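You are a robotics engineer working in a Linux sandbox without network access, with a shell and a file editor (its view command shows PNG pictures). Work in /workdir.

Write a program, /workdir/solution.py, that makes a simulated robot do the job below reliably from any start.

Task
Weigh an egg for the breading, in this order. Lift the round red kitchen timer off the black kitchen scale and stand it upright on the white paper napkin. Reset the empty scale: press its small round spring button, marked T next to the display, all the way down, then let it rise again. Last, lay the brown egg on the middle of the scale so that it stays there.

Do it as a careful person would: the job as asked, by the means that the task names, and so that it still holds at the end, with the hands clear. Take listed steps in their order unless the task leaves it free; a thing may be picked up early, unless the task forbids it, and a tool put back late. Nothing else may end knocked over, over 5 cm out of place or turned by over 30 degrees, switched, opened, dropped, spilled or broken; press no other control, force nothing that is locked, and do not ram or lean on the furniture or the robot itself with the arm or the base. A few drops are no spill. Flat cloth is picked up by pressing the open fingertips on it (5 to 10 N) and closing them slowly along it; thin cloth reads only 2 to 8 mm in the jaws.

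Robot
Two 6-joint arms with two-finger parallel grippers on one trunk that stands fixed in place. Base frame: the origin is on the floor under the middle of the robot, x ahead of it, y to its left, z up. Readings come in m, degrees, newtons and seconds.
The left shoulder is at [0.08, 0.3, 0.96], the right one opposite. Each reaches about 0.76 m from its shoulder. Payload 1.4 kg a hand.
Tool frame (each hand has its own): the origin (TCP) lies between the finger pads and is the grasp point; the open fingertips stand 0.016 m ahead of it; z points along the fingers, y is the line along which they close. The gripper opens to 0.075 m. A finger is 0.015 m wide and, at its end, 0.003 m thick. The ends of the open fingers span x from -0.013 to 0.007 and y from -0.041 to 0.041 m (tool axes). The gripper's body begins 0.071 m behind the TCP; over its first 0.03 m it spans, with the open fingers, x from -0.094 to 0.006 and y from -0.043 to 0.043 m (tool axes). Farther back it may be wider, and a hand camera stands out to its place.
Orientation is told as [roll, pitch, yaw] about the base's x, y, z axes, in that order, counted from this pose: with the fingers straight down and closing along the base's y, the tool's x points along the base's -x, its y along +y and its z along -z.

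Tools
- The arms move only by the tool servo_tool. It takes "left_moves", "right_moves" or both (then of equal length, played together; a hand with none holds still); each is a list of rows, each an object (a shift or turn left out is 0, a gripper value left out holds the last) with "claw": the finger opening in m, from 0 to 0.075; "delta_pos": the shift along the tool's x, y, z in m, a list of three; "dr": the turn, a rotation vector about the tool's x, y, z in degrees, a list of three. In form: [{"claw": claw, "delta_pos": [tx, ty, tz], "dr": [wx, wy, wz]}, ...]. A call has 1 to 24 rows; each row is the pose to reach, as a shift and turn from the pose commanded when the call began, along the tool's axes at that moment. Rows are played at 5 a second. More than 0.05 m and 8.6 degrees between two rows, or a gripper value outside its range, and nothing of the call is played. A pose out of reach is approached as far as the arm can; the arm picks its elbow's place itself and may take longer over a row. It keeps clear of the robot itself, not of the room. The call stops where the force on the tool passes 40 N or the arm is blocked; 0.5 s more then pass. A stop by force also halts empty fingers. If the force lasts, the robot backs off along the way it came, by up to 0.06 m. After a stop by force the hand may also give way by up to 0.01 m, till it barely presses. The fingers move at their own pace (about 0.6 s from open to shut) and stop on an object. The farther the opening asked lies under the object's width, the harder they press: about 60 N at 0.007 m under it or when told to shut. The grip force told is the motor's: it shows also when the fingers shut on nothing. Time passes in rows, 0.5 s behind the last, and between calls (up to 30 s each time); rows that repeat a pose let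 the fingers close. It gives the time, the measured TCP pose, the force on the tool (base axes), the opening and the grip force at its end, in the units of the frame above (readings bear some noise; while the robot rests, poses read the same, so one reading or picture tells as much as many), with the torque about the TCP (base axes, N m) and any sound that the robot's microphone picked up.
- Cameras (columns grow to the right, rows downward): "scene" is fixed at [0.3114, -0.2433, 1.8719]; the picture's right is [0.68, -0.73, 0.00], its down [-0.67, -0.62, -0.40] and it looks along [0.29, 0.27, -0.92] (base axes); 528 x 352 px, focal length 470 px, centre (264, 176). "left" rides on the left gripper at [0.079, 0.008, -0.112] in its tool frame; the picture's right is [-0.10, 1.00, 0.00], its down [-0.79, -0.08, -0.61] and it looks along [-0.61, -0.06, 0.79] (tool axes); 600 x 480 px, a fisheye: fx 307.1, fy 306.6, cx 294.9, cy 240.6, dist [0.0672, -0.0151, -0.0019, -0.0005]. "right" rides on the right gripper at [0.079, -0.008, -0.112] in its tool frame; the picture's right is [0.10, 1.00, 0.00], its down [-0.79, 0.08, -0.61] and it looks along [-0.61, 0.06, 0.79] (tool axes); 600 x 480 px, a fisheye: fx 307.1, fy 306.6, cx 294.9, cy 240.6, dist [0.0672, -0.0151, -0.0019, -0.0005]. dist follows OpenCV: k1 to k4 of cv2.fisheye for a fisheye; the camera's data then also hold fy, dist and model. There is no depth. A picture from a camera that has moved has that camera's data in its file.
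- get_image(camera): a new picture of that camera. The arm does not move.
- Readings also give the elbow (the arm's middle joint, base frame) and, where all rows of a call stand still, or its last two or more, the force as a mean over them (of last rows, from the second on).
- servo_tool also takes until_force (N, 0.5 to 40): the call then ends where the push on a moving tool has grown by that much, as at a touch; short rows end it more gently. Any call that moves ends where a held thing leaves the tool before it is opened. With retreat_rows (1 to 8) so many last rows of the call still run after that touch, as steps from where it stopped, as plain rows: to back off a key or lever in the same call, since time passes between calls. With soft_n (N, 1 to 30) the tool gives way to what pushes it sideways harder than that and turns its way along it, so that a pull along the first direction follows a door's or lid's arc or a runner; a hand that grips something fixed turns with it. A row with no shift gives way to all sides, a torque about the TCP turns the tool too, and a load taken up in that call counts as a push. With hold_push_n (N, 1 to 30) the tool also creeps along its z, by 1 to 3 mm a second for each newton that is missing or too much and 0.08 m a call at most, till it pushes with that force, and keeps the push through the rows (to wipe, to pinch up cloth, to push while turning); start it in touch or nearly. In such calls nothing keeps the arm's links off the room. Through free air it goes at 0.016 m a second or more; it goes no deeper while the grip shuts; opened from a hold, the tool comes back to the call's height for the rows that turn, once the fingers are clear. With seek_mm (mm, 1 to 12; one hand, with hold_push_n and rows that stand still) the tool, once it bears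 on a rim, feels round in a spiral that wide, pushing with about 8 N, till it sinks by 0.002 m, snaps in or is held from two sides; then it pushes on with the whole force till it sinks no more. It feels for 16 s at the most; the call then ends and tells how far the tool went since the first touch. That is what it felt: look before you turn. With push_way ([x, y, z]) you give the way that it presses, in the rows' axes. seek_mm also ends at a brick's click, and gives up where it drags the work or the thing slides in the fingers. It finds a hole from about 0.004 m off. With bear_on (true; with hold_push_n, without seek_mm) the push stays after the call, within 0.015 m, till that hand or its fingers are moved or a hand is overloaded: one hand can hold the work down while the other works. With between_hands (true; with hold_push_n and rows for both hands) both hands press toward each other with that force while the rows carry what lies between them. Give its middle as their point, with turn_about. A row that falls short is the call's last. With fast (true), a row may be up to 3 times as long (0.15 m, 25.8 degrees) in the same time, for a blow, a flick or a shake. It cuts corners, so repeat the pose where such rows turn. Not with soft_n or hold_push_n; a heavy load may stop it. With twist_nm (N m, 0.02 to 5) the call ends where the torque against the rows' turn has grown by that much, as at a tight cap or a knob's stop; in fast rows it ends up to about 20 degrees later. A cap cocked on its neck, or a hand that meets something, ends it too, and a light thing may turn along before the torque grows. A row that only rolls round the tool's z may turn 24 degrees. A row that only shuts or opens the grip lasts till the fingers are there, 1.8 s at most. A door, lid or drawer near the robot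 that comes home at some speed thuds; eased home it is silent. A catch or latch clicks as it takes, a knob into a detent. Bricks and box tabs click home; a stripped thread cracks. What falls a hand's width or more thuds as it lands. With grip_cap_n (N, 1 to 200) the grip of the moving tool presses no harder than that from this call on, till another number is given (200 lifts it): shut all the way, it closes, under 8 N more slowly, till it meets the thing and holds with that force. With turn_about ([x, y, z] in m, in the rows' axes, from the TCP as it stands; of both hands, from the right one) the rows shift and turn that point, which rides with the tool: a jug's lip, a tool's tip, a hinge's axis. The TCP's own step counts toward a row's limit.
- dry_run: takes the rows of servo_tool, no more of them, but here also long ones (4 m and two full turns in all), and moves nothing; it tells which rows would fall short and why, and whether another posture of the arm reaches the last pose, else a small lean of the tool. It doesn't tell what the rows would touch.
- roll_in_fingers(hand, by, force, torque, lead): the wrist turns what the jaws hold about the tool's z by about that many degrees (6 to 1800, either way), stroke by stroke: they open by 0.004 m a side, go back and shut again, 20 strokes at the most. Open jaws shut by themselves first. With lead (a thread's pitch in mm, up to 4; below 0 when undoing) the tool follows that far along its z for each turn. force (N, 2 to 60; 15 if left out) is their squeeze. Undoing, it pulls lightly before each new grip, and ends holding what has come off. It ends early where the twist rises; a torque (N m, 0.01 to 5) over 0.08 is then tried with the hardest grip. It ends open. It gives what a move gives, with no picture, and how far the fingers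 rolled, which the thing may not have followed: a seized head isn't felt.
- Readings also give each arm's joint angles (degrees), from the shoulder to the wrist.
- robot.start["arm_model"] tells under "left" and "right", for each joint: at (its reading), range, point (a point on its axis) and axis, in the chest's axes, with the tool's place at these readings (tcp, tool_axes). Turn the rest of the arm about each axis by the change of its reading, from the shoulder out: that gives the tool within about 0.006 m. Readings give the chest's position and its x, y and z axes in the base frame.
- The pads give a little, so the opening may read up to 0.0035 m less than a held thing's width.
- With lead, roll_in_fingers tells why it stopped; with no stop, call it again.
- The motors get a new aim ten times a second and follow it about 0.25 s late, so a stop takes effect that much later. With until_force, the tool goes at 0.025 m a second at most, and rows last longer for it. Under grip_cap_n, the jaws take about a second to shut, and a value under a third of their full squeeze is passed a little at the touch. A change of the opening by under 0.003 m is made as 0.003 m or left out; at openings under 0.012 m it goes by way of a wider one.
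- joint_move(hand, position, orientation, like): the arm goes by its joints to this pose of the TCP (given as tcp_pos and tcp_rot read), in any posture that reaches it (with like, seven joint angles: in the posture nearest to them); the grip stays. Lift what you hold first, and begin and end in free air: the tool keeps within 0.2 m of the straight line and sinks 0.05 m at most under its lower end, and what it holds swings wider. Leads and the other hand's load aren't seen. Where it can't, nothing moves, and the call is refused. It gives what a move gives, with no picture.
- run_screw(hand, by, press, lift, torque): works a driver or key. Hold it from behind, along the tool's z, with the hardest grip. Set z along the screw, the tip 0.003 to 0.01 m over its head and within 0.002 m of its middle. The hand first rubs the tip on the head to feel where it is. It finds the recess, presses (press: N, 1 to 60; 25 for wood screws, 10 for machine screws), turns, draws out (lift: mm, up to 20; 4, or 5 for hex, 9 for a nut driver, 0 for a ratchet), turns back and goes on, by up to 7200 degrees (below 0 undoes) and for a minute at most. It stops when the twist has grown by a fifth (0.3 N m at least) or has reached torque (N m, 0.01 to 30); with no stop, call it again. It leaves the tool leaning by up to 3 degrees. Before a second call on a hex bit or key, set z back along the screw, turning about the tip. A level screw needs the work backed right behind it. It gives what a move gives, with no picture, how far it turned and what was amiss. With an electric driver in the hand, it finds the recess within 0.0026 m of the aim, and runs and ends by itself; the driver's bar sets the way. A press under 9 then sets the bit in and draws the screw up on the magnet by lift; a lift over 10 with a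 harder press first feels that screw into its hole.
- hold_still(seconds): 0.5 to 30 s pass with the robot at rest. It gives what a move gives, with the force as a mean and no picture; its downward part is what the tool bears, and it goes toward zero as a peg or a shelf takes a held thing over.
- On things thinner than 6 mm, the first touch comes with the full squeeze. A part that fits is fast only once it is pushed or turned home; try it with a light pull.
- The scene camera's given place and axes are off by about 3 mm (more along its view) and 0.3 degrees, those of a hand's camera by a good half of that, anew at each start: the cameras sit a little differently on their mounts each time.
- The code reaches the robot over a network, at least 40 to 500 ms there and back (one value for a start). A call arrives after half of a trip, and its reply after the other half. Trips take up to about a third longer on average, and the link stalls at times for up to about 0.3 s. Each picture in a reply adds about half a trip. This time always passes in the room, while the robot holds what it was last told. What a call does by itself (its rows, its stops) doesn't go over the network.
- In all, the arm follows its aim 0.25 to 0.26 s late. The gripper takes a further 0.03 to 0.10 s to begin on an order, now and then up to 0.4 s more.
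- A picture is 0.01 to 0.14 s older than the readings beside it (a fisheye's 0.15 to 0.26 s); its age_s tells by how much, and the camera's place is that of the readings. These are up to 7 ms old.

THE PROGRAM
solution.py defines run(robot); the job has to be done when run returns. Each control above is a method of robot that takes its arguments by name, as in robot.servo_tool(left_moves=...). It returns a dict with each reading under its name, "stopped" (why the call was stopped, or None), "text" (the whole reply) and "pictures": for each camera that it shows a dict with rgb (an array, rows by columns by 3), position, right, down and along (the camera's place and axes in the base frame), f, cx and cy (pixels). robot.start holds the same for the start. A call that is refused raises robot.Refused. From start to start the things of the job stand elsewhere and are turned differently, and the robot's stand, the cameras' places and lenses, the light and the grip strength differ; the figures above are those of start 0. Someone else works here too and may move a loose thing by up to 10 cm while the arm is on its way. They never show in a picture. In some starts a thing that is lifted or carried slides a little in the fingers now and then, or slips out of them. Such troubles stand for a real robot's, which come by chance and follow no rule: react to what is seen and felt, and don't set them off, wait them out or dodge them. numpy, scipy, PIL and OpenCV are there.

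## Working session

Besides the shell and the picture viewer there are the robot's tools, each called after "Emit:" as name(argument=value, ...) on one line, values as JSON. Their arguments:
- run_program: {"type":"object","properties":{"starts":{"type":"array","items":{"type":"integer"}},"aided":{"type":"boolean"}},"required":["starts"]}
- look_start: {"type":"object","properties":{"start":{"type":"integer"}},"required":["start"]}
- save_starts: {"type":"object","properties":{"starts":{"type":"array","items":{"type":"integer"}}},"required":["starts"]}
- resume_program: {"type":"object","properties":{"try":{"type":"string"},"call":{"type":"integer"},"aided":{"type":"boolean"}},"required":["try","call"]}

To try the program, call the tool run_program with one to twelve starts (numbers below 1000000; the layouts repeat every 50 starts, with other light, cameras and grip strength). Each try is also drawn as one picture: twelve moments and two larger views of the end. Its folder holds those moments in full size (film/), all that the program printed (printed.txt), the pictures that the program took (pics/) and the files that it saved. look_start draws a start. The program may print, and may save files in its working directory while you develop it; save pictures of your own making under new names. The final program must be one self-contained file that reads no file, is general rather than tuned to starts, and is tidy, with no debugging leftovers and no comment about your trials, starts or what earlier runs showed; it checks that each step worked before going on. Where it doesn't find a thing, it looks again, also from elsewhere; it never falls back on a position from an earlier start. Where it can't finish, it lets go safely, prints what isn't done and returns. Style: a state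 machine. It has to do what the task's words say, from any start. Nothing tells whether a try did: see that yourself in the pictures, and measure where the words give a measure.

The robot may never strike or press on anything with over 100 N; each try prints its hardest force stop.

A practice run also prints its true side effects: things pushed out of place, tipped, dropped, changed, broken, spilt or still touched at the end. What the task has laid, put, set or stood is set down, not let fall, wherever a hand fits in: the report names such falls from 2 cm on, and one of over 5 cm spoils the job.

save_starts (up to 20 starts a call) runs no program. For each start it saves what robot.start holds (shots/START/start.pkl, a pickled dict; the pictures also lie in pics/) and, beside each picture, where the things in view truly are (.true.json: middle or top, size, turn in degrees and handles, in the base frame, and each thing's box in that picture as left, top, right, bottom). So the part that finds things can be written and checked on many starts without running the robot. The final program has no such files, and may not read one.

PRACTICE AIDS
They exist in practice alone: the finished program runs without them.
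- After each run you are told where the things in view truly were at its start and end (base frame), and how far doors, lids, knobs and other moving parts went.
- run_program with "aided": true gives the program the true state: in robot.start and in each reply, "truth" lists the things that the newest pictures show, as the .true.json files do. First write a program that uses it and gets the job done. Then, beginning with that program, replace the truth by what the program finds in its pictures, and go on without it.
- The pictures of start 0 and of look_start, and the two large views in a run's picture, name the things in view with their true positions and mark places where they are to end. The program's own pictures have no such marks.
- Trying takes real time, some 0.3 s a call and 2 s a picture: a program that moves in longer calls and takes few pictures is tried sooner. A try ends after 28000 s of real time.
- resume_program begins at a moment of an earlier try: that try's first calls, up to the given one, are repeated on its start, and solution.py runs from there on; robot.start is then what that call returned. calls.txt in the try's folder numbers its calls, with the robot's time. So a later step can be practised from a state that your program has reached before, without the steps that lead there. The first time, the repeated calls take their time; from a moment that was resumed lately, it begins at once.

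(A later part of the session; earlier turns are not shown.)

View /tmp/m.png

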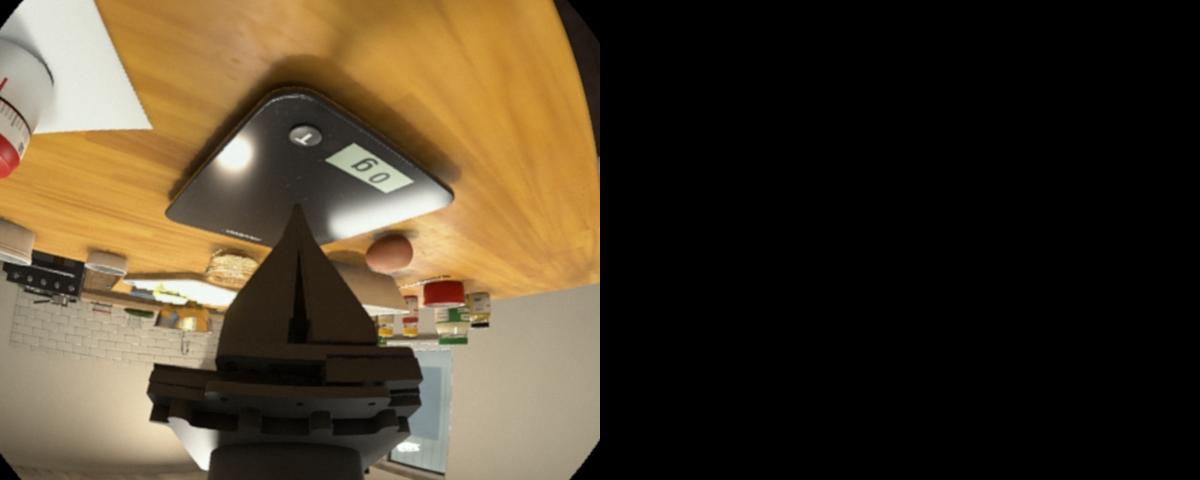

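```bash
cd /workdir; ls; ls dev dev/parts; wc -l dev/parts/*; cat dev/parts/job.py
```

```text
dev
pics
runs
shots
solution.py
start0
dev:
base.py
build.sh
cam.py
downs.py
ds.py
fb.sh
kin.py
lib.py
mont.py
parts
replay.py
sub.py
sumr.py
t1.py
t10.py
t11.py
t12.py
t13.py
t14.py
t15.py
t16.py
t17.py
t18.py
t19.py
t2.py
t20.py
t21.py
t22.py
t23.py
t24.py
t25.py
t26.py
t27.py
t28.py
t3.py
t4.py
t5.py
t6.py
t7.py
t8.py
t9.py

dev/parts:
collect.py
debug.py
fault.py
faultcfg.py
hand.py
head.py
head0.py
head1.py
job.py
models.py
motion.py
vision.py
   79 dev/parts/collect.py
   73 dev/parts/debug.py
   38 dev/parts/fault.py
    1 dev/parts/faultcfg.py
  165 dev/parts/hand.py
   50 dev/parts/head.py
    6 dev/parts/head0.py
    9 dev/parts/head1.py
  406 dev/parts/job.py
   73 dev/parts/models.py
  141 dev/parts/motion.py
  229 dev/parts/vision.py
 1270 total
# ---------------------------------------------------------------------------------------------------- the job

@dataclass
class Grip:
    """How one hand takes a thing to a place. The tool keeps its tilt, so that the thing is set down level."""
    hand: Hand
    thing: Thing
    lean: np.ndarray    # of the thing as it is taken
    heading: float
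    tilt: float
    onto: Thing
    goal: np.ndarray    # where the foot is to go, in the frame of what it goes onto
    height: float = 0   # of the TCP over the thing's foot
    cost: float = 0

    @property
    def axes(self):
        return self.lean @ attitude(self.heading, self.tilt)

    def station(self, foot, back=0.0, up=0.0):
        return foot + self.height * self.lean[:, 2] + up * UP - (self.thing.lead + back) * level(self.heading)


class Job:
    """The state machine. Each state is a method that returns the next one; the survey picks the step that is due."""

    HOVER, NEAR = (0.06, 0.07), (0.045, 0.012)      # stations on the way to a grip: how far back and up
    CLEARANCE = 0.016                               # under what is carried
    LEG = 0.08                                      # of a carry, between two looks at the load
    LEANING = 0.15                                  # the slope from which a thing is taken to lean
    TRIES = 6                                       # of each step
    STEPS = STAND, RESET, LAY = 'stand the timer on the napkin', 'reset the scale', 'lay the egg on the scale'

    def __init__(self, robot):
        self.link = Link(robot)
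        self.hands = [Hand(self.link, side) for side in ('right', 'left')]
        self.seen, self.overview = {}, None
        self.thing = self.grip = None
        self.tries = Counter()
        self.done = dict.fromkeys(self.STEPS, False)
        self.confirmed = False

    def run(self):
        state = self.survey
        while state is not None:
            try:
                state = state()
            except (Trouble, self.link.robot.Refused) as trouble:
                print(f'{state.__name__}: {trouble}')
                state = None if state == self.give_up else self.attempt(f'recover from {state.__name__}', self.recover)
        undone = [step for step, done in self.done.items() if not done]
        print('Not done: ' + '; '.join(undone) if undone else 'The job is done.')

    # States

    def survey(self):
        """Looks the table over with the hands out of the way."""
        stand, reset, lay = self.STEPS
        self.done[stand] = self.done[lay] = False
        self.grip = None
        if not self.find([SCALE, NAPKIN, TIMER] + [EGG] * self.done[reset]):
            return self.attempt('look', self.survey)
        napkin, scale = self.seen[NAPKIN], self.seen[SCALE]
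        self.done[stand] = all(np.abs((self.seen[TIMER].pos - napkin.pos) @ napkin.axes)[:2] < (0.042, 0.027))
        self.done[lay] = self.done[reset] and norm(self.seen[EGG].pos - scale.pos - scale.axes @ MIDDLE) < 0.016
        if not self.done[stand]:
            self.thing = TIMER
            return self.attempt(stand, self.take)
        if not self.done[reset]:
            return self.attempt(reset, self.tare)
        if not self.done[lay]:
            self.thing, self.confirmed = EGG, False
            return self.attempt(lay, self.take)
        return None if self.confirmed else self.confirm

    def take(self):
        """Closes in on the thing by stages, looking at each, then grips it."""
        thing = self.thing
        for _ in range(8):
            self.grip = grip = self.choose_grip(thing)
            hand, before = grip.hand, self.seen[thing].pos
            self.prepare(hand)
            hover = grip.station(before, *self.HOVER)
            there = norm(hover - hand.pose()[0]) < 0.02 and abs(wrap(grip.heading - hand.heading())) < 0.3
            if there:
                self.link.call('hold_still', seconds=0.5)
            else:
                hand.travel(hover, grip.axes, claw=thing.opening)
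            self.sight(hand, thing)
            if there and norm(self.seen[thing].pos - before) < 0.006:
                break
        else:
            raise Trouble(f'the {thing.name} does not keep its place')
        hand.go(grip.station(self.seen[thing].pos, *self.NEAR), grip.axes, within=0.004, step=0.015)
        self.follow(hand, thing, depth=0.005)
        for _ in range(3):
            hand.go(grip.station(self.seen[thing].pos), grip.axes, step=0.01)
            self.follow(hand, thing, depth=0)
            miss = (grip.station(self.seen[thing].pos) - hand.pose()[0]) @ turn('z', grip.heading)
            if all(np.abs(miss) < (0.005, 0.003, 0.004)):
                break
        if norm(miss) > 0.01:
            raise Trouble(f'the fingers do not get round the {thing.name}')
        hand.seize(thing, self.seen[thing].pos)
        return self.put

    def put(self):
        """Carries the held thing low to its place, checks that place from there and sets the thing down."""
        grip, hand = self.grip, self.grip.hand
        for _ in range(4):
            goal = self.place(grip.onto, grip.goal)
            axes = attitude(hand.bearing(goal), grip.tilt)
            if not hand.slack(goal - 0.025 * level(hand.bearing(goal)) - axes @ hand.foot, axes):
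                raise Trouble(f'the {grip.onto.name} has got out of reach')
            picture = self.carry(hand, goal, grip.tilt)
            if grip.onto is SCALE:
                self.sight_scale(hand, picture)
            else:
                self.settle(hand, NAPKIN, search(picture, NAPKIN, self.seen[NAPKIN].pos, 0.13, 0.004))
            if norm(self.place(grip.onto, grip.goal) - goal) < 0.012:
                break
        else:
            raise Trouble(f'the {grip.onto.name} does not keep its place')
        self.seen[grip.thing].pos = self.place(grip.onto, grip.goal)
        hand.set_down(self.seen[grip.thing].pos)
        hand.let_go()
        return self.survey

    def tare(self):
        """Presses the button with the shut fingertips till it clicks, then on to its stop, and lets it rise."""
        hand = min(self.hands, key=lambda hand: hand.distance(self.place(SCALE, BUTTON)))
        self.prepare(hand)
        axes = hand.facing(self.place(SCALE, BUTTON) + 0.04 * UP)
        height = 0.04
        for _ in range(6):
            hand.travel(self.place(SCALE, BUTTON) - axes @ PRESSING_EDGE + height * UP, axes, claw=0)
            self.sight_scale(hand, hand.look())
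            pos, true_axes = hand.pose()
            miss = self.place(SCALE, BUTTON) - pos - true_axes @ PRESSING_EDGE
            if height < 0.02 and norm(miss[:2]) < 0.0035:
                break
            height = 0.01 if norm(miss[:2]) < 0.015 else 0.04
        else:
            raise Trouble('the fingertips do not get over the button')
        touch, read_axes = hand.as_read(pos + miss, true_axes)
        for depth in np.arange(0.007, 0.028, 0.005):
            clicked = 'click' in hand.push(touch - depth * UP, read_axes)
            if clicked:
                hand.push(touch - (depth + 0.009) * UP, read_axes)
                break
        hand.go(pos + 0.02 * UP, axes, step=0.008)
        if not clicked:
            raise Trouble('the button did not click')
        self.done[self.RESET] = True
        return self.survey

    def confirm(self):
        """Gives the egg time to roll off, if it is going to."""
        self.link.call('hold_still', seconds=3)
        self.confirmed = True
        return self.survey

    def recover(self):
        """Sets down what is still held and frees the fingers."""
        for hand in self.hands:
            if hand.held is not None:
                foot = hand.held_foot()
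                self.seen[hand.held].pos = np.r_[foot[:2], self.floor(foot, 0.03)]
                if hand.holding():
                    hand.set_down(self.seen[hand.held].pos)
                hand.let_go()
            elif hand.pose()[0][2] < TABLE + 0.06 and not hand.parked:
                pos, axes = hand.pose()
                hand.go(pos - 0.02 * level(hand.heading()) + 0.03 * UP, axes, step=0.012)
        return self.survey

    def give_up(self):
        self.recover()
        self.park()

    def attempt(self, step, state):
        self.tries[step] += 1
        return state if self.tries[step] <= self.TRIES else self.give_up

    # Where things are

    def place(self, thing, point):
        return self.seen[thing].pos + self.seen[thing].axes @ point

    def floor(self, point, margin=0.0):
        """The height of the table or, within margin of the scale, of its plate."""
        scale = self.seen[SCALE]
        over = all(np.abs((point - scale.pos) @ scale.axes)[:2] < PLATE[:2] + margin)
        return TABLE + over * PLATE[2]

    def grounded(self, thing, sighting):
        """Where a thing that is seen so has its foot. One that leans has its rim on the table."""
        if thing.weight and sighting.slope < self.LEANING:
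            return np.r_[sighting.pos[:2], self.floor(sighting.pos)]
        return np.r_[sighting.pos[:2], TABLE + FOOT_RADIUS * sighting.slope]

    def park(self, but=None):
        for hand in self.hands:
            if hand is not but:
                hand.park()

    def views(self):
        """Pictures of the table, each with how far off its levels may be: the scene camera's, then the hands'."""
        self.park()
        self.overview = Picture(self.link.call('get_image', camera='scene')['pictures']['scene'])
        yield self.overview, 0.0
        for hand in self.hands:
            for heading in np.radians([35, 20, 0]) * hand.inward:
                hand.travel(hand.outpost(heading, 0.46, 0.15), attitude(heading, 0.45), claw=0.075)
                picture = hand.look()
                if SCALE in self.seen:
                    hand.locate(picture, self.seen[SCALE])
                yield picture, 0.008
            hand.park()

    def find(self, things):
        """Finds all these things anew, and tells whether that worked. The scale comes first, since it bears others."""
        missing = list(things)
        for picture, rise in self.views():
            for thing in list(missing):
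                if not (thing.weight and SCALE in missing) and self.spot(picture, thing, rise):
                    missing.remove(thing)
            if not missing:
                break
        else:
            print('not found: ' + ', '.join(thing.name for thing in missing))
        self.park()
        return not missing

    def spot(self, picture, thing, rise):
        """Searches a picture for a thing: where it was, then all over the table, then on the scale."""
        areas = [(self.seen[thing].pos, 0.06)] if thing in self.seen else []
        areas += [(np.array([0.55, 0.0, TABLE]), 0.55)] + ([(self.place(SCALE, MIDDLE), 0.21)] if thing.weight else [])
        sighting = next(filter(None, (search(picture, thing, *area, rise) for area in areas)), None)
        if sighting and thing.weight:
            sighting = search(picture, thing, self.grounded(thing, sighting), 0.03, rise)
        if sighting:
            sighting.pos = self.grounded(thing, sighting)
            self.seen[thing] = sighting
        return sighting is not None

    def prepare(self, hand):
        """Makes room for a hand and, before its first work, finds where its camera and the hand itself truly are."""
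        self.park(but=hand)
        if not hand.calibrated:
            hand.calibrate()
        if not hand.located:
            middle = self.seen[SCALE].pos
            lookout = middle - 0.1 * level(hand.bearing(middle)) + 0.135 * UP
            hand.travel(lookout, hand.facing(lookout), claw=0.075)
            self.sight_scale(hand, hand.look())

    def sight_scale(self, hand, picture):
        """Locates the hand by the scale, which is searched for if it is no longer where it was."""
        if not hand.locate(picture, self.seen[SCALE]):
            moved = search(picture, SCALE, self.seen[SCALE].pos, 0.13, 0.004)
            if moved is not None:
                moved.pos[2] = TABLE
                self.seen[SCALE] = moved
            if moved is None or not hand.locate(picture, moved):
                raise Trouble(f'the {hand.side} hand does not see the scale')

    def sight(self, hand, thing):
        """Searches with the hand's camera for a thing that may have been moved, or lean on the scale's edge."""
        picture, known = hand.look(), self.seen[thing]
        if known.pos[2] > TABLE:
            hand.locate(picture, self.seen[SCALE])
        sighting = search(picture, thing, known.pos, 0.13, 0.004)
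        if thing is TIMER:
            start = sighting or known
            cap = start.pos + 0.055 * start.axes[:, 2]
            free = fit(picture, thing.model, start.pos, start.axes, [0.006, 0.006, 0.006, 0.25, 0.25, 0], pivot=cap)
            if free.merit > 1.5 and free.support.mean() > 0.45 and self.LEANING < free.slope < 0.7:
                sighting = free
        self.settle(hand, thing, sighting)

    def follow(self, hand, thing, depth):
        """Checks from close by that a thing is still in its place and refines that. depth is the leeway in distance."""
        known = self.seen[thing]
        axes = known.axes if thing is EGG else known.lean @ turn('z', hand.heading())
        spread = [0.005, 0.005, 0.004, 0, 0, 0.15] if thing is EGG else [depth, 0.005, 0.003, 0, 0, 0]
        sighting = fit(hand.look(), thing.model, known.pos, axes, spread)
        if sighting.close_merit < 0.45 or norm(sighting.pos - known.pos) > 0.02:
            sighting = None
        self.settle(hand, thing, sighting)

    def settle(self, hand, thing, sighting):
        """Notes a thing as standing on the surface under it; what it seemed to float by is the hand's own error."""
        if sighting is None:
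            raise Trouble(f'the {hand.side} hand does not see the {thing.name} where it was')
        error = sighting.pos[2] - self.grounded(thing, sighting)[2]
        sighting.pos[2] -= error
        hand.shift[2] -= np.clip(error, -0.012, 0.012)
        self.seen[thing] = sighting

    def watch_load(self, hand):
        """Notes how far the held thing has slid in the fingers. Returns the picture, with that thing masked out."""
        picture, (pos, axes), thing = hand.look(), hand.pose(), hand.held
        foot, upright = hand.held_foot(), turn('z', hand.heading())
        spread = [0.004, 0.001, 0.005, 0, 0, 0.4] if thing is EGG else [0.002, 0.001, 0.005, 0, 0, 0]
        fits = [fit(picture, thing.model, foot - slide * UP, upright, spread) for slide in (0, 0.01, 0.02)]
        best = max(fits, key=lambda sighting: sighting.close_merit)
        if best.close_merit > 0.55:
            foot, upright = best.pos, best.axes
            hand.foot = (foot - pos) @ axes
        picture.hide(thing.model[-1].cloud @ upright.T + foot, margin=5)
        return picture

    # How to get them there

    def choose_grip(self, thing):
        """The best grip to take a thing to its place or, where no hand reaches both, to where the other takes over."""
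        source = self.seen[thing].pos
        onto, goal = (NAPKIN, np.zeros(3)) if thing is TIMER else (SCALE, MIDDLE)
        grips = [self.plan(hand, thing, source, onto, goal) for hand in self.hands]
        if not any(grips):
            first, second = sorted(self.hands, key=lambda hand: hand.distance(source))
            spots = [MIDDLE + (x, y, 0) for x in (0, -0.035) for y in (-0.035, 0, 0.035)]
            grips = [self.plan(first, thing, source, SCALE, spot) for spot in spots
                     if self.plan(second, thing, self.place(SCALE, spot), onto, goal)]
        if not any(grips):
            raise Trouble(f'no hand can take the {thing.name} to the {onto.name}')
        return min(filter(None, grips), key=lambda grip: grip.cost)

    def plan(self, hand, thing, source, onto, goal):
        """The best grip of one hand, or None. The goal may be met a little short, where that spares the arm."""
        target = self.place(onto, goal)
        if max(hand.distance(source), hand.distance(target)) > 0.75:
            return None
        inward = -level(hand.bearing(target)) @ self.seen[onto].axes
        swerves = np.radians(np.arange(-60, 61, 10) if thing is EGG else [0])
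        grips = []
        for tilt, short, swerve in product(np.radians(np.arange(20, 69, 2)), (0.0, 0.01), swerves):
            heading = hand.bearing(source) + swerve
            grip = Grip(hand, thing, self.seen[thing].lean, heading, tilt, onto, goal + short * inward)
            grip.height = self.least_height(grip, source)
            grip.cost = self.rate(grip, source) + short / 0.01 + (swerve / 1.3) ** 2
            if np.isfinite(grip.cost):
                grips.append(grip)
        return min(grips, key=lambda grip: grip.cost, default=None)

    def least_height(self, grip, source):
        """How high the thing must be gripped to keep the camera off the surfaces at both ends of the way."""
        target = self.place(grip.onto, grip.goal)
        cameras = source + grip.axes @ CAMERA, target + attitude(grip.hand.bearing(target), grip.tilt) @ CAMERA
        rooms = CAMERA_ROOM * (1 + self.seen[grip.thing].slope), CAMERA_ROOM
        return max(grip.thing.grip_heights[0], *(self.floor(camera, 0.02) + room - camera[2]
                                                 for camera, room in zip(cameras, rooms)))

    def rate(self, grip, source):
        """What speaks against a grip: a flat hand, a high hold, a stretched elbow, a change of plan and, for the egg,
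        fingers that close aslant or come near other things. Infinite where it can't be done."""
        hand, thing, target = grip.hand, grip.thing, self.place(grip.onto, grip.goal)
        if grip.height > thing.grip_heights[1]:
            return np.inf
        lift = self.floor(source, 0.05) - source[2] + self.CLEARANCE
        poses = [(target + (grip.height + self.CLEARANCE) * UP, attitude(hand.bearing(target), grip.tilt)),
                 (grip.station(source, 0, lift), attitude(grip.heading, grip.tilt)),
                 (grip.station(source), grip.axes), (grip.station(source, *self.HOVER), grip.axes)]
        slack = np.inf
        for pos, axes in poses:
            slack = min(slack, hand.slack(pos, axes))
            if slack < 10:
                return np.inf
        cost = norm([grip.tilt / 0.7, (grip.height - thing.grip_heights[0]) / 0.01, max(0, 40 - slack) / 14]) ** 2
        if thing is EGG:
            cost += (wrap(grip.heading - self.seen[EGG].heading, np.pi) / 0.45) ** 2
            cost += 12 * (source[2] == TABLE) * self.clutter(grip.station(source), grip.axes, thing.opening)
        if self.grip is not None:
            cost += 1.5 * (hand is not self.grip.hand or abs(wrap(grip.heading - self.grip.heading)) > 0.6)
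        return cost

    def clutter(self, pos, axes, opening):
        """The share of the room round the fingers behind which the scene camera saw something else than wood."""
        points = np.vstack(fingers(FINGER_ROOM, opening)) @ axes.T + pos
        values, clear = self.overview.sample(self.overview.project(points)[None])
        return np.mean(clear * ramp(values[..., LAYERS.index('grey')] + values[..., LAYERS.index('red')], 0.5, 0.9))

    def carry(self, hand, target, tilt):
        """Lifts the held thing and takes it over a place, low enough that it cannot fall far. Returns the last look."""
        start, heading = hand.held_foot(), hand.heading()
        swing = wrap(hand.bearing(target) - heading)
        route = [(start + share * (target - start), attitude(heading + share * swing, tilt))
                 for share in np.linspace(0, 1, 21)]
        camera = CAMERA - hand.foot
        headroom = (attitude(0, tilt) @ camera)[2] - CAMERA_ROOM
        floors = [max(self.floor(foot, 0.05), self.floor(foot + axes @ camera, 0.03) - headroom)
                  for foot, axes in route]
        levels = np.maximum(np.maximum(floors[:-1], floors[1:]) + self.CLEARANCE, TABLE + hand.held.lift)
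        legs = int(norm(target - start) / self.LEG) + 1
        breaks = sorted({*np.linspace(0, len(levels), legs + 1).astype(int), *np.flatnonzero(np.diff(levels)) + 1})
        for first, last in zip(breaks, breaks[1:]):
            if abs(hand.held_foot()[2] - levels[first]) > 0.007:
                hand.bring(np.r_[route[first][0][:2], levels[first]], route[first][1], step=0.006)
            hand.bring(np.r_[route[last][0][:2], levels[first]], route[last][1], within=0.006, step=0.015)
            picture = self.watch_load(hand)
        return picture


def run(robot):
    Job(robot).run()
```

```bash
cd /workdir; cat dev/parts/head.py dev/parts/motion.py dev/parts/hand.py
```

```text
"""Weighs an egg: stands the timer on the napkin, presses the scale's tare button, lays the egg on the scale's middle.

The things are found by fitting their outlines to the pictures. The scene camera tells where they are; since the
hands lie some way off their readings, each close move is guided by that hand's own camera. Lengths are in m and
angles in radians.
"""
from collections import Counter
from dataclasses import dataclass
from itertools import product

import cv2
import numpy as np
from numpy.linalg import norm
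from scipy.spatial.transform import Rotation

UP = np.array([0.0, 0.0, 1.0])
FINGERS_DOWN = np.diag([-1.0, 1.0, -1.0])
WOOD = np.array([1.0, 0.695, 0.29])
LAYERS = ('grey', 'paper', 'display', 'red', 'shell', 'light')


class Trouble(Exception):
    """A step did not go as planned."""


def turn(axis, angle):
    return Rotation.from_euler(axis, angle).as_matrix()


def level(heading):
    return np.array([np.cos(heading), np.sin(heading), 0.0])


def attitude(heading, tilt):
    """Tool axes with the fingers leaning forward by tilt along heading, closing level."""
    return turn('z', heading) @ turn('y', -tilt) @ FINGERS_DOWN


def wrap(angle, period=2 * np.pi):
    return (angle + period / 2) % period - period / 2


def unit(vectors):
    return vectors / (norm(vectors, axis=-1, keepdims=True) + 1e-12)


def ramp(value, low, high):
    return np.clip((value - low) / (high - low), 0, 1)


# ---------------------------------------------------------------------------------------------------- arms

class Link:
    """Passes calls on to the robot and keeps the newest readings."""

    def __init__(self, robot):
        self.robot = robot
        self.readings = robot.start

    def call(self, control, **args):
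        reply = getattr(self.robot, control)(**args)
        if 'left_tcp_pos' in reply:
            self.readings = reply
        return reply


class Arm:
    """One arm in the frame of its own readings: kinematics, and moves that lead each joint by its friction lag."""

    LAG = np.radians([0.17, 0.68, 0.52, 0.40, 0.33, 0.29])
    STIFFNESS = np.array([80.0, 80.0, 80.0, 10.0, 10.0, 10.0])

    def __init__(self, link, side):
        self.link, self.side = link, side
        model = link.robot.start['arm_model'][side]
        chest = np.array(link.robot.start['chest position'])
        point, roll_axis = np.array(model['point']) + chest, np.array(model['axis'][6])
        wrist = point[6] + roll_axis * ((point[5] - point[6]) @ roll_axis)
        self.base = np.r_[point[0][:2], point[1][2]]
        self.offset = norm(point[1] - self.base)
        self.upper, self.fore, self.short = norm(point[3] - point[1]), norm(point[4] - point[3]), norm(wrist - point[4])
        self.wrist_to_tcp = np.array(model['tool_axes']) @ (np.array(model['tcp']) + chest - wrist)
        self.aim = self.joints(*self.read_pose())
        self.load = 0.0

    def read(self, name):
        return self.link.readings[f'{self.side}_{name}']

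    def read_pose(self):
        axes = Rotation.from_euler('xyz', self.read('tcp_rot'), degrees=True).as_matrix() @ FINGERS_DOWN
        return np.array(self.read('tcp_pos'), float), axes

    def bearing(self, point):
        return np.arctan2(point[1] - self.base[1], point[0] - self.base[0])

    def distance(self, point):
        return norm(point[:2] - self.base[:2])

    def joints(self, pos, axes):
        """Swing, shoulder, elbow bend, wrist pitch, wrist yaw and roll for a pose; out of reach, the bend is 0."""
        wrist = pos - axes @ self.wrist_to_tcp
        swing = self.bearing(wrist)
        pitch, yaw, roll = Rotation.from_matrix(turn('z', -swing) @ axes @ FINGERS_DOWN).as_euler('YXZ')
        out = self.distance(wrist) - self.offset + self.short * np.sin(pitch)
        up = wrist[2] - self.base[2] + self.short * np.cos(pitch)
        cosine = (out ** 2 + up ** 2 - self.upper ** 2 - self.fore ** 2) / (2 * self.upper * self.fore)
        bend = np.arccos(np.clip(cosine, -1, 1))
        shoulder = np.arctan2(out, up) - np.arctan2(self.fore * np.sin(bend), self.upper + self.fore * np.cos(bend))
        return np.array([swing, shoulder, bend, np.pi + pitch - shoulder - bend, yaw, roll])

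    def pose_at(self, joints):
        swing, yaw, roll = joints[[0, 4, 5]]
        leans, lengths = np.cumsum(joints[1:4]), np.array([self.upper, self.fore, self.short])
        wrist = self.base + level(swing) * (self.offset + lengths @ np.sin(leans)) + UP * (lengths @ np.cos(leans))
        axes = turn('z', swing) @ turn('YXZ', [leans[2] - np.pi, yaw, roll]) @ FINGERS_DOWN
        return wrist + axes @ self.wrist_to_tcp, axes

    def spare_bend(self, pos, axes):
        """The elbow's bend at a pose in degrees, or 0 where the arm cannot take that pose."""
        _, _, bend, pitch, yaw, roll = np.degrees(self.joints(pos, axes))
        return bend if bend < 150 and -68 < pitch < 97 and abs(yaw) < 75 and abs(roll) < 100 else 0.0

    def sag(self, joints):
        """How far each joint must be led to bear the load in the hand."""
        height = self.pose_at(joints)[0][2]
        lever = np.array([self.pose_at(joints + 1e-4 * way)[0][2] - height for way in np.eye(6)]) / 1e-4
        return self.load * lever / self.STIFFNESS

    def aims_along(self, path):
        """Aims that make the joints follow a path that begins where they are."""
        lag = np.clip(self.aim - path[0] - self.sag(path[0]), -self.LAG, self.LAG)
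        aims = []
        for before, joints in zip(path, path[1:]):
            share = np.minimum(1, np.abs(joints - before) / (0.15 * self.LAG))
            lag = lag + share * (np.sign(joints - before) * self.LAG - lag)
            aims.append(joints + lag + self.sag(joints))
            aims[-1][2] = max(aims[-1][2], np.radians(4))
        return aims

    def path(self, pos, axes, step, straight=True):
        """Joint angles on the way to a pose, along a line or joint by joint, easing in and out."""
        start, start_axes = self.read_pose()
        first, last = self.joints(start, start_axes), self.joints(pos, axes)
        spin = Rotation.from_matrix(axes @ start_axes.T).as_rotvec()
        needs = norm(pos - start) / step, norm(spin) / np.radians(5), np.abs(last - first).max() / 0.12
        count = int(np.ceil(max(1, *needs)))
        shares = np.linspace(0, 1, count + 1)
        if count > 2:
            shares = np.r_[0, 0.4 / count, shares[1:-1], 1 - 0.3 / count, 1]
        if not straight:
            return [first + share * (last - first) for share in shares]
        return [self.joints(start + share * (pos - start), Rotation.from_rotvec(share * spin).as_matrix() @ start_axes)
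                for share in shares]

    def play(self, aims, claw=None, **options):
        """Sends joint aims as tool rows and returns the replies' text."""
        text = ''
        for first in range(0, len(aims), 24):
            origin, origin_axes = self.pose_at(self.aim)
            rows = []
            for aim in aims[first:first + 24]:
                pos, axes = self.pose_at(aim)
                rows.append({'delta_pos': ((pos - origin) @ origin_axes).tolist(),
                             'dr': Rotation.from_matrix(origin_axes.T @ axes).as_rotvec(degrees=True).tolist()})
                if claw is not None:
                    rows[-1]['claw'] = float(claw)
            reply = self.link.call('servo_tool', **{f'{self.side}_moves': rows}, **options)
            self.aim, text = aim, text + reply['text']
            if reply['stopped']:
                self.aim = self.joints(*self.read_pose())
                raise Trouble(f'the {self.side} arm was stopped: {reply["stopped"]}')
        return text

    def move(self, pos, axes, step=0.025, straight=True, **options):
        """A move through free air. Lag that friction cannot explain corrects the belief about the aim."""
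        path = self.path(pos, axes, step, straight)
        self.play(self.aims_along(path), **options)
        joints = self.joints(*self.read_pose())
        lag, travel = self.aim - joints - self.sag(joints), path[-1] - path[-2]
        moved = np.abs(joints - path[0]) > self.LAG
        likely = np.clip(lag, -1.6 * self.LAG, 1.6 * self.LAG)
        likely += np.where(moved, 0.35 * (np.sign(travel) * self.LAG - likely), 0)
        self.aim = self.aim + likely - lag

    def push(self, pos, axes):
        """Aims at a pose that may lie beyond a surface; the soft joints turn the excess into a light force."""
        path = self.path(pos, axes, step=1.0)
        goal, start = self.aims_along([path[0], path[-1]])[-1], self.aim
        return self.play([start + (goal - start) * share for share in (0.25, 0.5, 0.75, 1.0)])


class Hand(Arm):
    """An arm with its gripper and camera, in the frame in which the things are seen.

    shift and twist take the read pose to the true one, and mount is how far the camera sits off its stated place."""

    SAFE_HEIGHT = TABLE + 0.13

    def __init__(self, link, side):
        super().__init__(link, side)
        self.shift, self.twist, self.mount = np.zeros(3), np.eye(3), np.zeros(3)
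        self.inward = -np.sign(self.base[1])
        self.calibrated = self.located = self.parked = False
        self.held = self.foot = None        # the thing in the fingers, and where its foot is in the tool frame

    def pose(self):
        pos, axes = self.read_pose()
        return pos + self.shift, axes @ self.twist

    def as_read(self, pos, axes):
        return pos - self.shift, axes @ self.twist.T

    def heading(self):
        closing = self.pose()[1][:, 1]
        return np.arctan2(-closing[0], closing[1])

    def slack(self, pos, axes):
        return self.spare_bend(*self.as_read(pos, axes))

    def reachable(self, pos, axes):
        """A place, drawn toward the shoulder as far as it takes to keep the elbow from stretching."""
        for _ in range(20):
            if self.joints(*self.as_read(pos, axes))[2] < np.radians(12):
                pos = pos - 0.002 * level(self.bearing(pos))
        return pos

    def facing(self, pos):
        """The steepest attitude that leaves the elbow well bent at pos."""
        for tilt in np.radians(np.arange(20, 62, 2)):
            axes = attitude(self.bearing(pos), tilt)
            if self.slack(pos, axes) > 38:
                break
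        return axes

    def go(self, pos, axes, within=None, **options):
        """Moves to a pose and, given a tolerance, repeats the move where it has ended outside of that."""
        self.parked = False
        pos = self.reachable(pos, axes)
        for _ in range(3):
            self.move(*self.as_read(pos, axes), **options)
            miss = norm(self.pose()[0] - pos)
            if miss > 0.04:
                raise Trouble(f'the {self.side} arm fell short of its aim')
            if within is None or miss < within:
                break

    def overhead(self, pos):
        """A point at a safe height over pos, drawn toward the shoulder so that it stays in reach."""
        rise = max(0.0, self.SAFE_HEIGHT - pos[2])
        back = min(rise, 0.5 * max(0.0, self.distance(pos) - 0.35))
        return pos + rise * UP - back * level(self.bearing(pos))

    def travel(self, pos, axes, claw=None):
        """Goes to a pose; a far one is reached by way of the safe height."""
        here, here_axes = self.pose()
        if norm(pos - here) > 0.11:
            if here[2] < self.SAFE_HEIGHT - 0.01:
                self.go(self.overhead(here), here_axes)
            self.go(self.overhead(pos), axes, straight=False, step=0.03, claw=claw)
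        if norm(pos - self.pose()[0]) > 0.006 or norm(pos - here) <= 0.11:
            self.go(pos, axes, step=0.018, claw=claw)

    def outpost(self, heading, distance, height):
        """A point given from the shoulder's axis and from the table's top."""
        return np.r_[self.base[:2], TABLE + height] + distance * level(heading)

    def park(self):
        """Draws back beside the trunk, out of the scene camera's way."""
        if not self.parked:
            heading = np.radians(-45) * self.inward
            self.travel(self.outpost(heading, 0.26, 0.15), attitude(heading, 0.25))
            self.parked = True

    def look(self, masked=True):
        """A picture of the hand's camera, placed as truly as is known, with the gripper masked out."""
        picture = Picture(self.link.call('get_image', camera=self.side)['pictures'][self.side])
        (read_pos, read_axes), (pos, axes) = self.read_pose(), self.pose()
        picture.origin = pos + axes @ ((picture.origin - read_pos) @ read_axes + self.mount)
        picture.axes = axes @ read_axes.T @ picture.axes
        if masked:
            for cloud in fingers(FINGER, self.read('opening')) + [PALM]:
                picture.hide(cloud @ axes.T + pos)
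        return picture

    def calibrate(self):
        """Finds how the camera sits from the open fingertips, seen against the table."""
        for heading in np.radians([-8, 8, 0]) * self.inward:
            self.travel(self.outpost(heading, 0.39, 0.13), attitude(heading, 0.25), claw=0.075)
            pos, axes = self.pose()
            model = [Part(cloud, light=-2) for cloud in fingers(FINGERTIP, self.read('opening'))]
            tips = fit(self.look(masked=False), model, pos, axes, [0.002, 0.002, 0.002, 0, 0, 0])
            if tips.support.min() > 0.45:
                self.mount -= (tips.pos - pos) @ axes
                break
        self.calibrated = True

    def locate(self, picture, scale):
        """Corrects the hand's pose, and the picture's, by where the scale shows in it. Tells whether that worked."""
        pos, axes = self.pose()
        spread = [0.005] * 3 + [0.02] * 3 if self.located else [0.01] * 3 + [0.05] * 3
        shown = fit(picture, SCALE.model, scale.pos, scale.axes, spread, pivot=pos)
        outline, display = shown.support
        if shown.seen[0] < 70 or not (outline > 0.78 or outline > 0.5 and display > 0.7):
            return False
        spin = scale.axes @ shown.axes.T
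        picture.origin, picture.axes = scale.pos + spin @ (picture.origin - shown.pos), spin @ picture.axes
        read_pos, read_axes = self.read_pose()
        self.shift, self.twist = scale.pos + spin @ (pos - shown.pos) - read_pos, read_axes.T @ spin @ axes
        self.located = True
        return True

    def holding(self):
        return self.held is not None and self.held.widths[0] < self.read('opening') < self.held.widths[1]

    def held_foot(self):
        pos, axes = self.pose()
        return pos + axes @ self.foot

    def seize(self, thing, foot):
        self.play([self.aim], claw=0, grip_cap_n=thing.squeeze)
        pos, axes = self.pose()
        self.held, self.foot = thing, (foot - pos) @ axes
        if not self.holding():
            raise Trouble(f'the fingers missed the {thing.name}')
        self.load = thing.weight

    def bring(self, foot, axes, **options):
        """Moves so that the held thing's foot comes to a place."""
        self.go(foot - axes @ self.foot, axes, **options)
        if not self.holding():
            raise Trouble(f'the {self.held.name} has slipped out')

    def set_down(self, foot):
        """Lowers the held thing onto a place, at last in small steps till the hand sinks no further, and eases off."""
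        axes = self.pose()[1]
        pos, axes = self.as_read(self.reachable(foot - axes @ self.foot, axes), axes)
        steps = pos + np.outer(np.arange(0.008, -0.04, -0.003), UP)
        self.move(steps[0], axes, step=0.008)
        heights = [np.inf, self.read_pose()[0][2]]
        for step, aim in zip(steps[1:], self.aims_along([self.joints(step, axes) for step in steps])):
            self.play([aim])
            heights.append(self.read_pose()[0][2])
            if heights[-3] - heights[-1] < 0.0015 and heights[-1] > step[2] + 0.005:
                break
        self.load = 0.0
        self.play([self.joints(*self.read_pose())])

    def let_go(self):
        """Opens by stages, so that the thing can settle between the fingers, and draws back."""
        self.held, self.load = None, 0.0
        for claw in min(self.read('opening') + 0.006, 0.075), 0.075:
            self.play([self.aim], claw=claw)
        pos, axes = self.pose()
        self.go(pos - 0.045 * level(self.heading()) + 0.025 * UP, axes, step=0.012)
```

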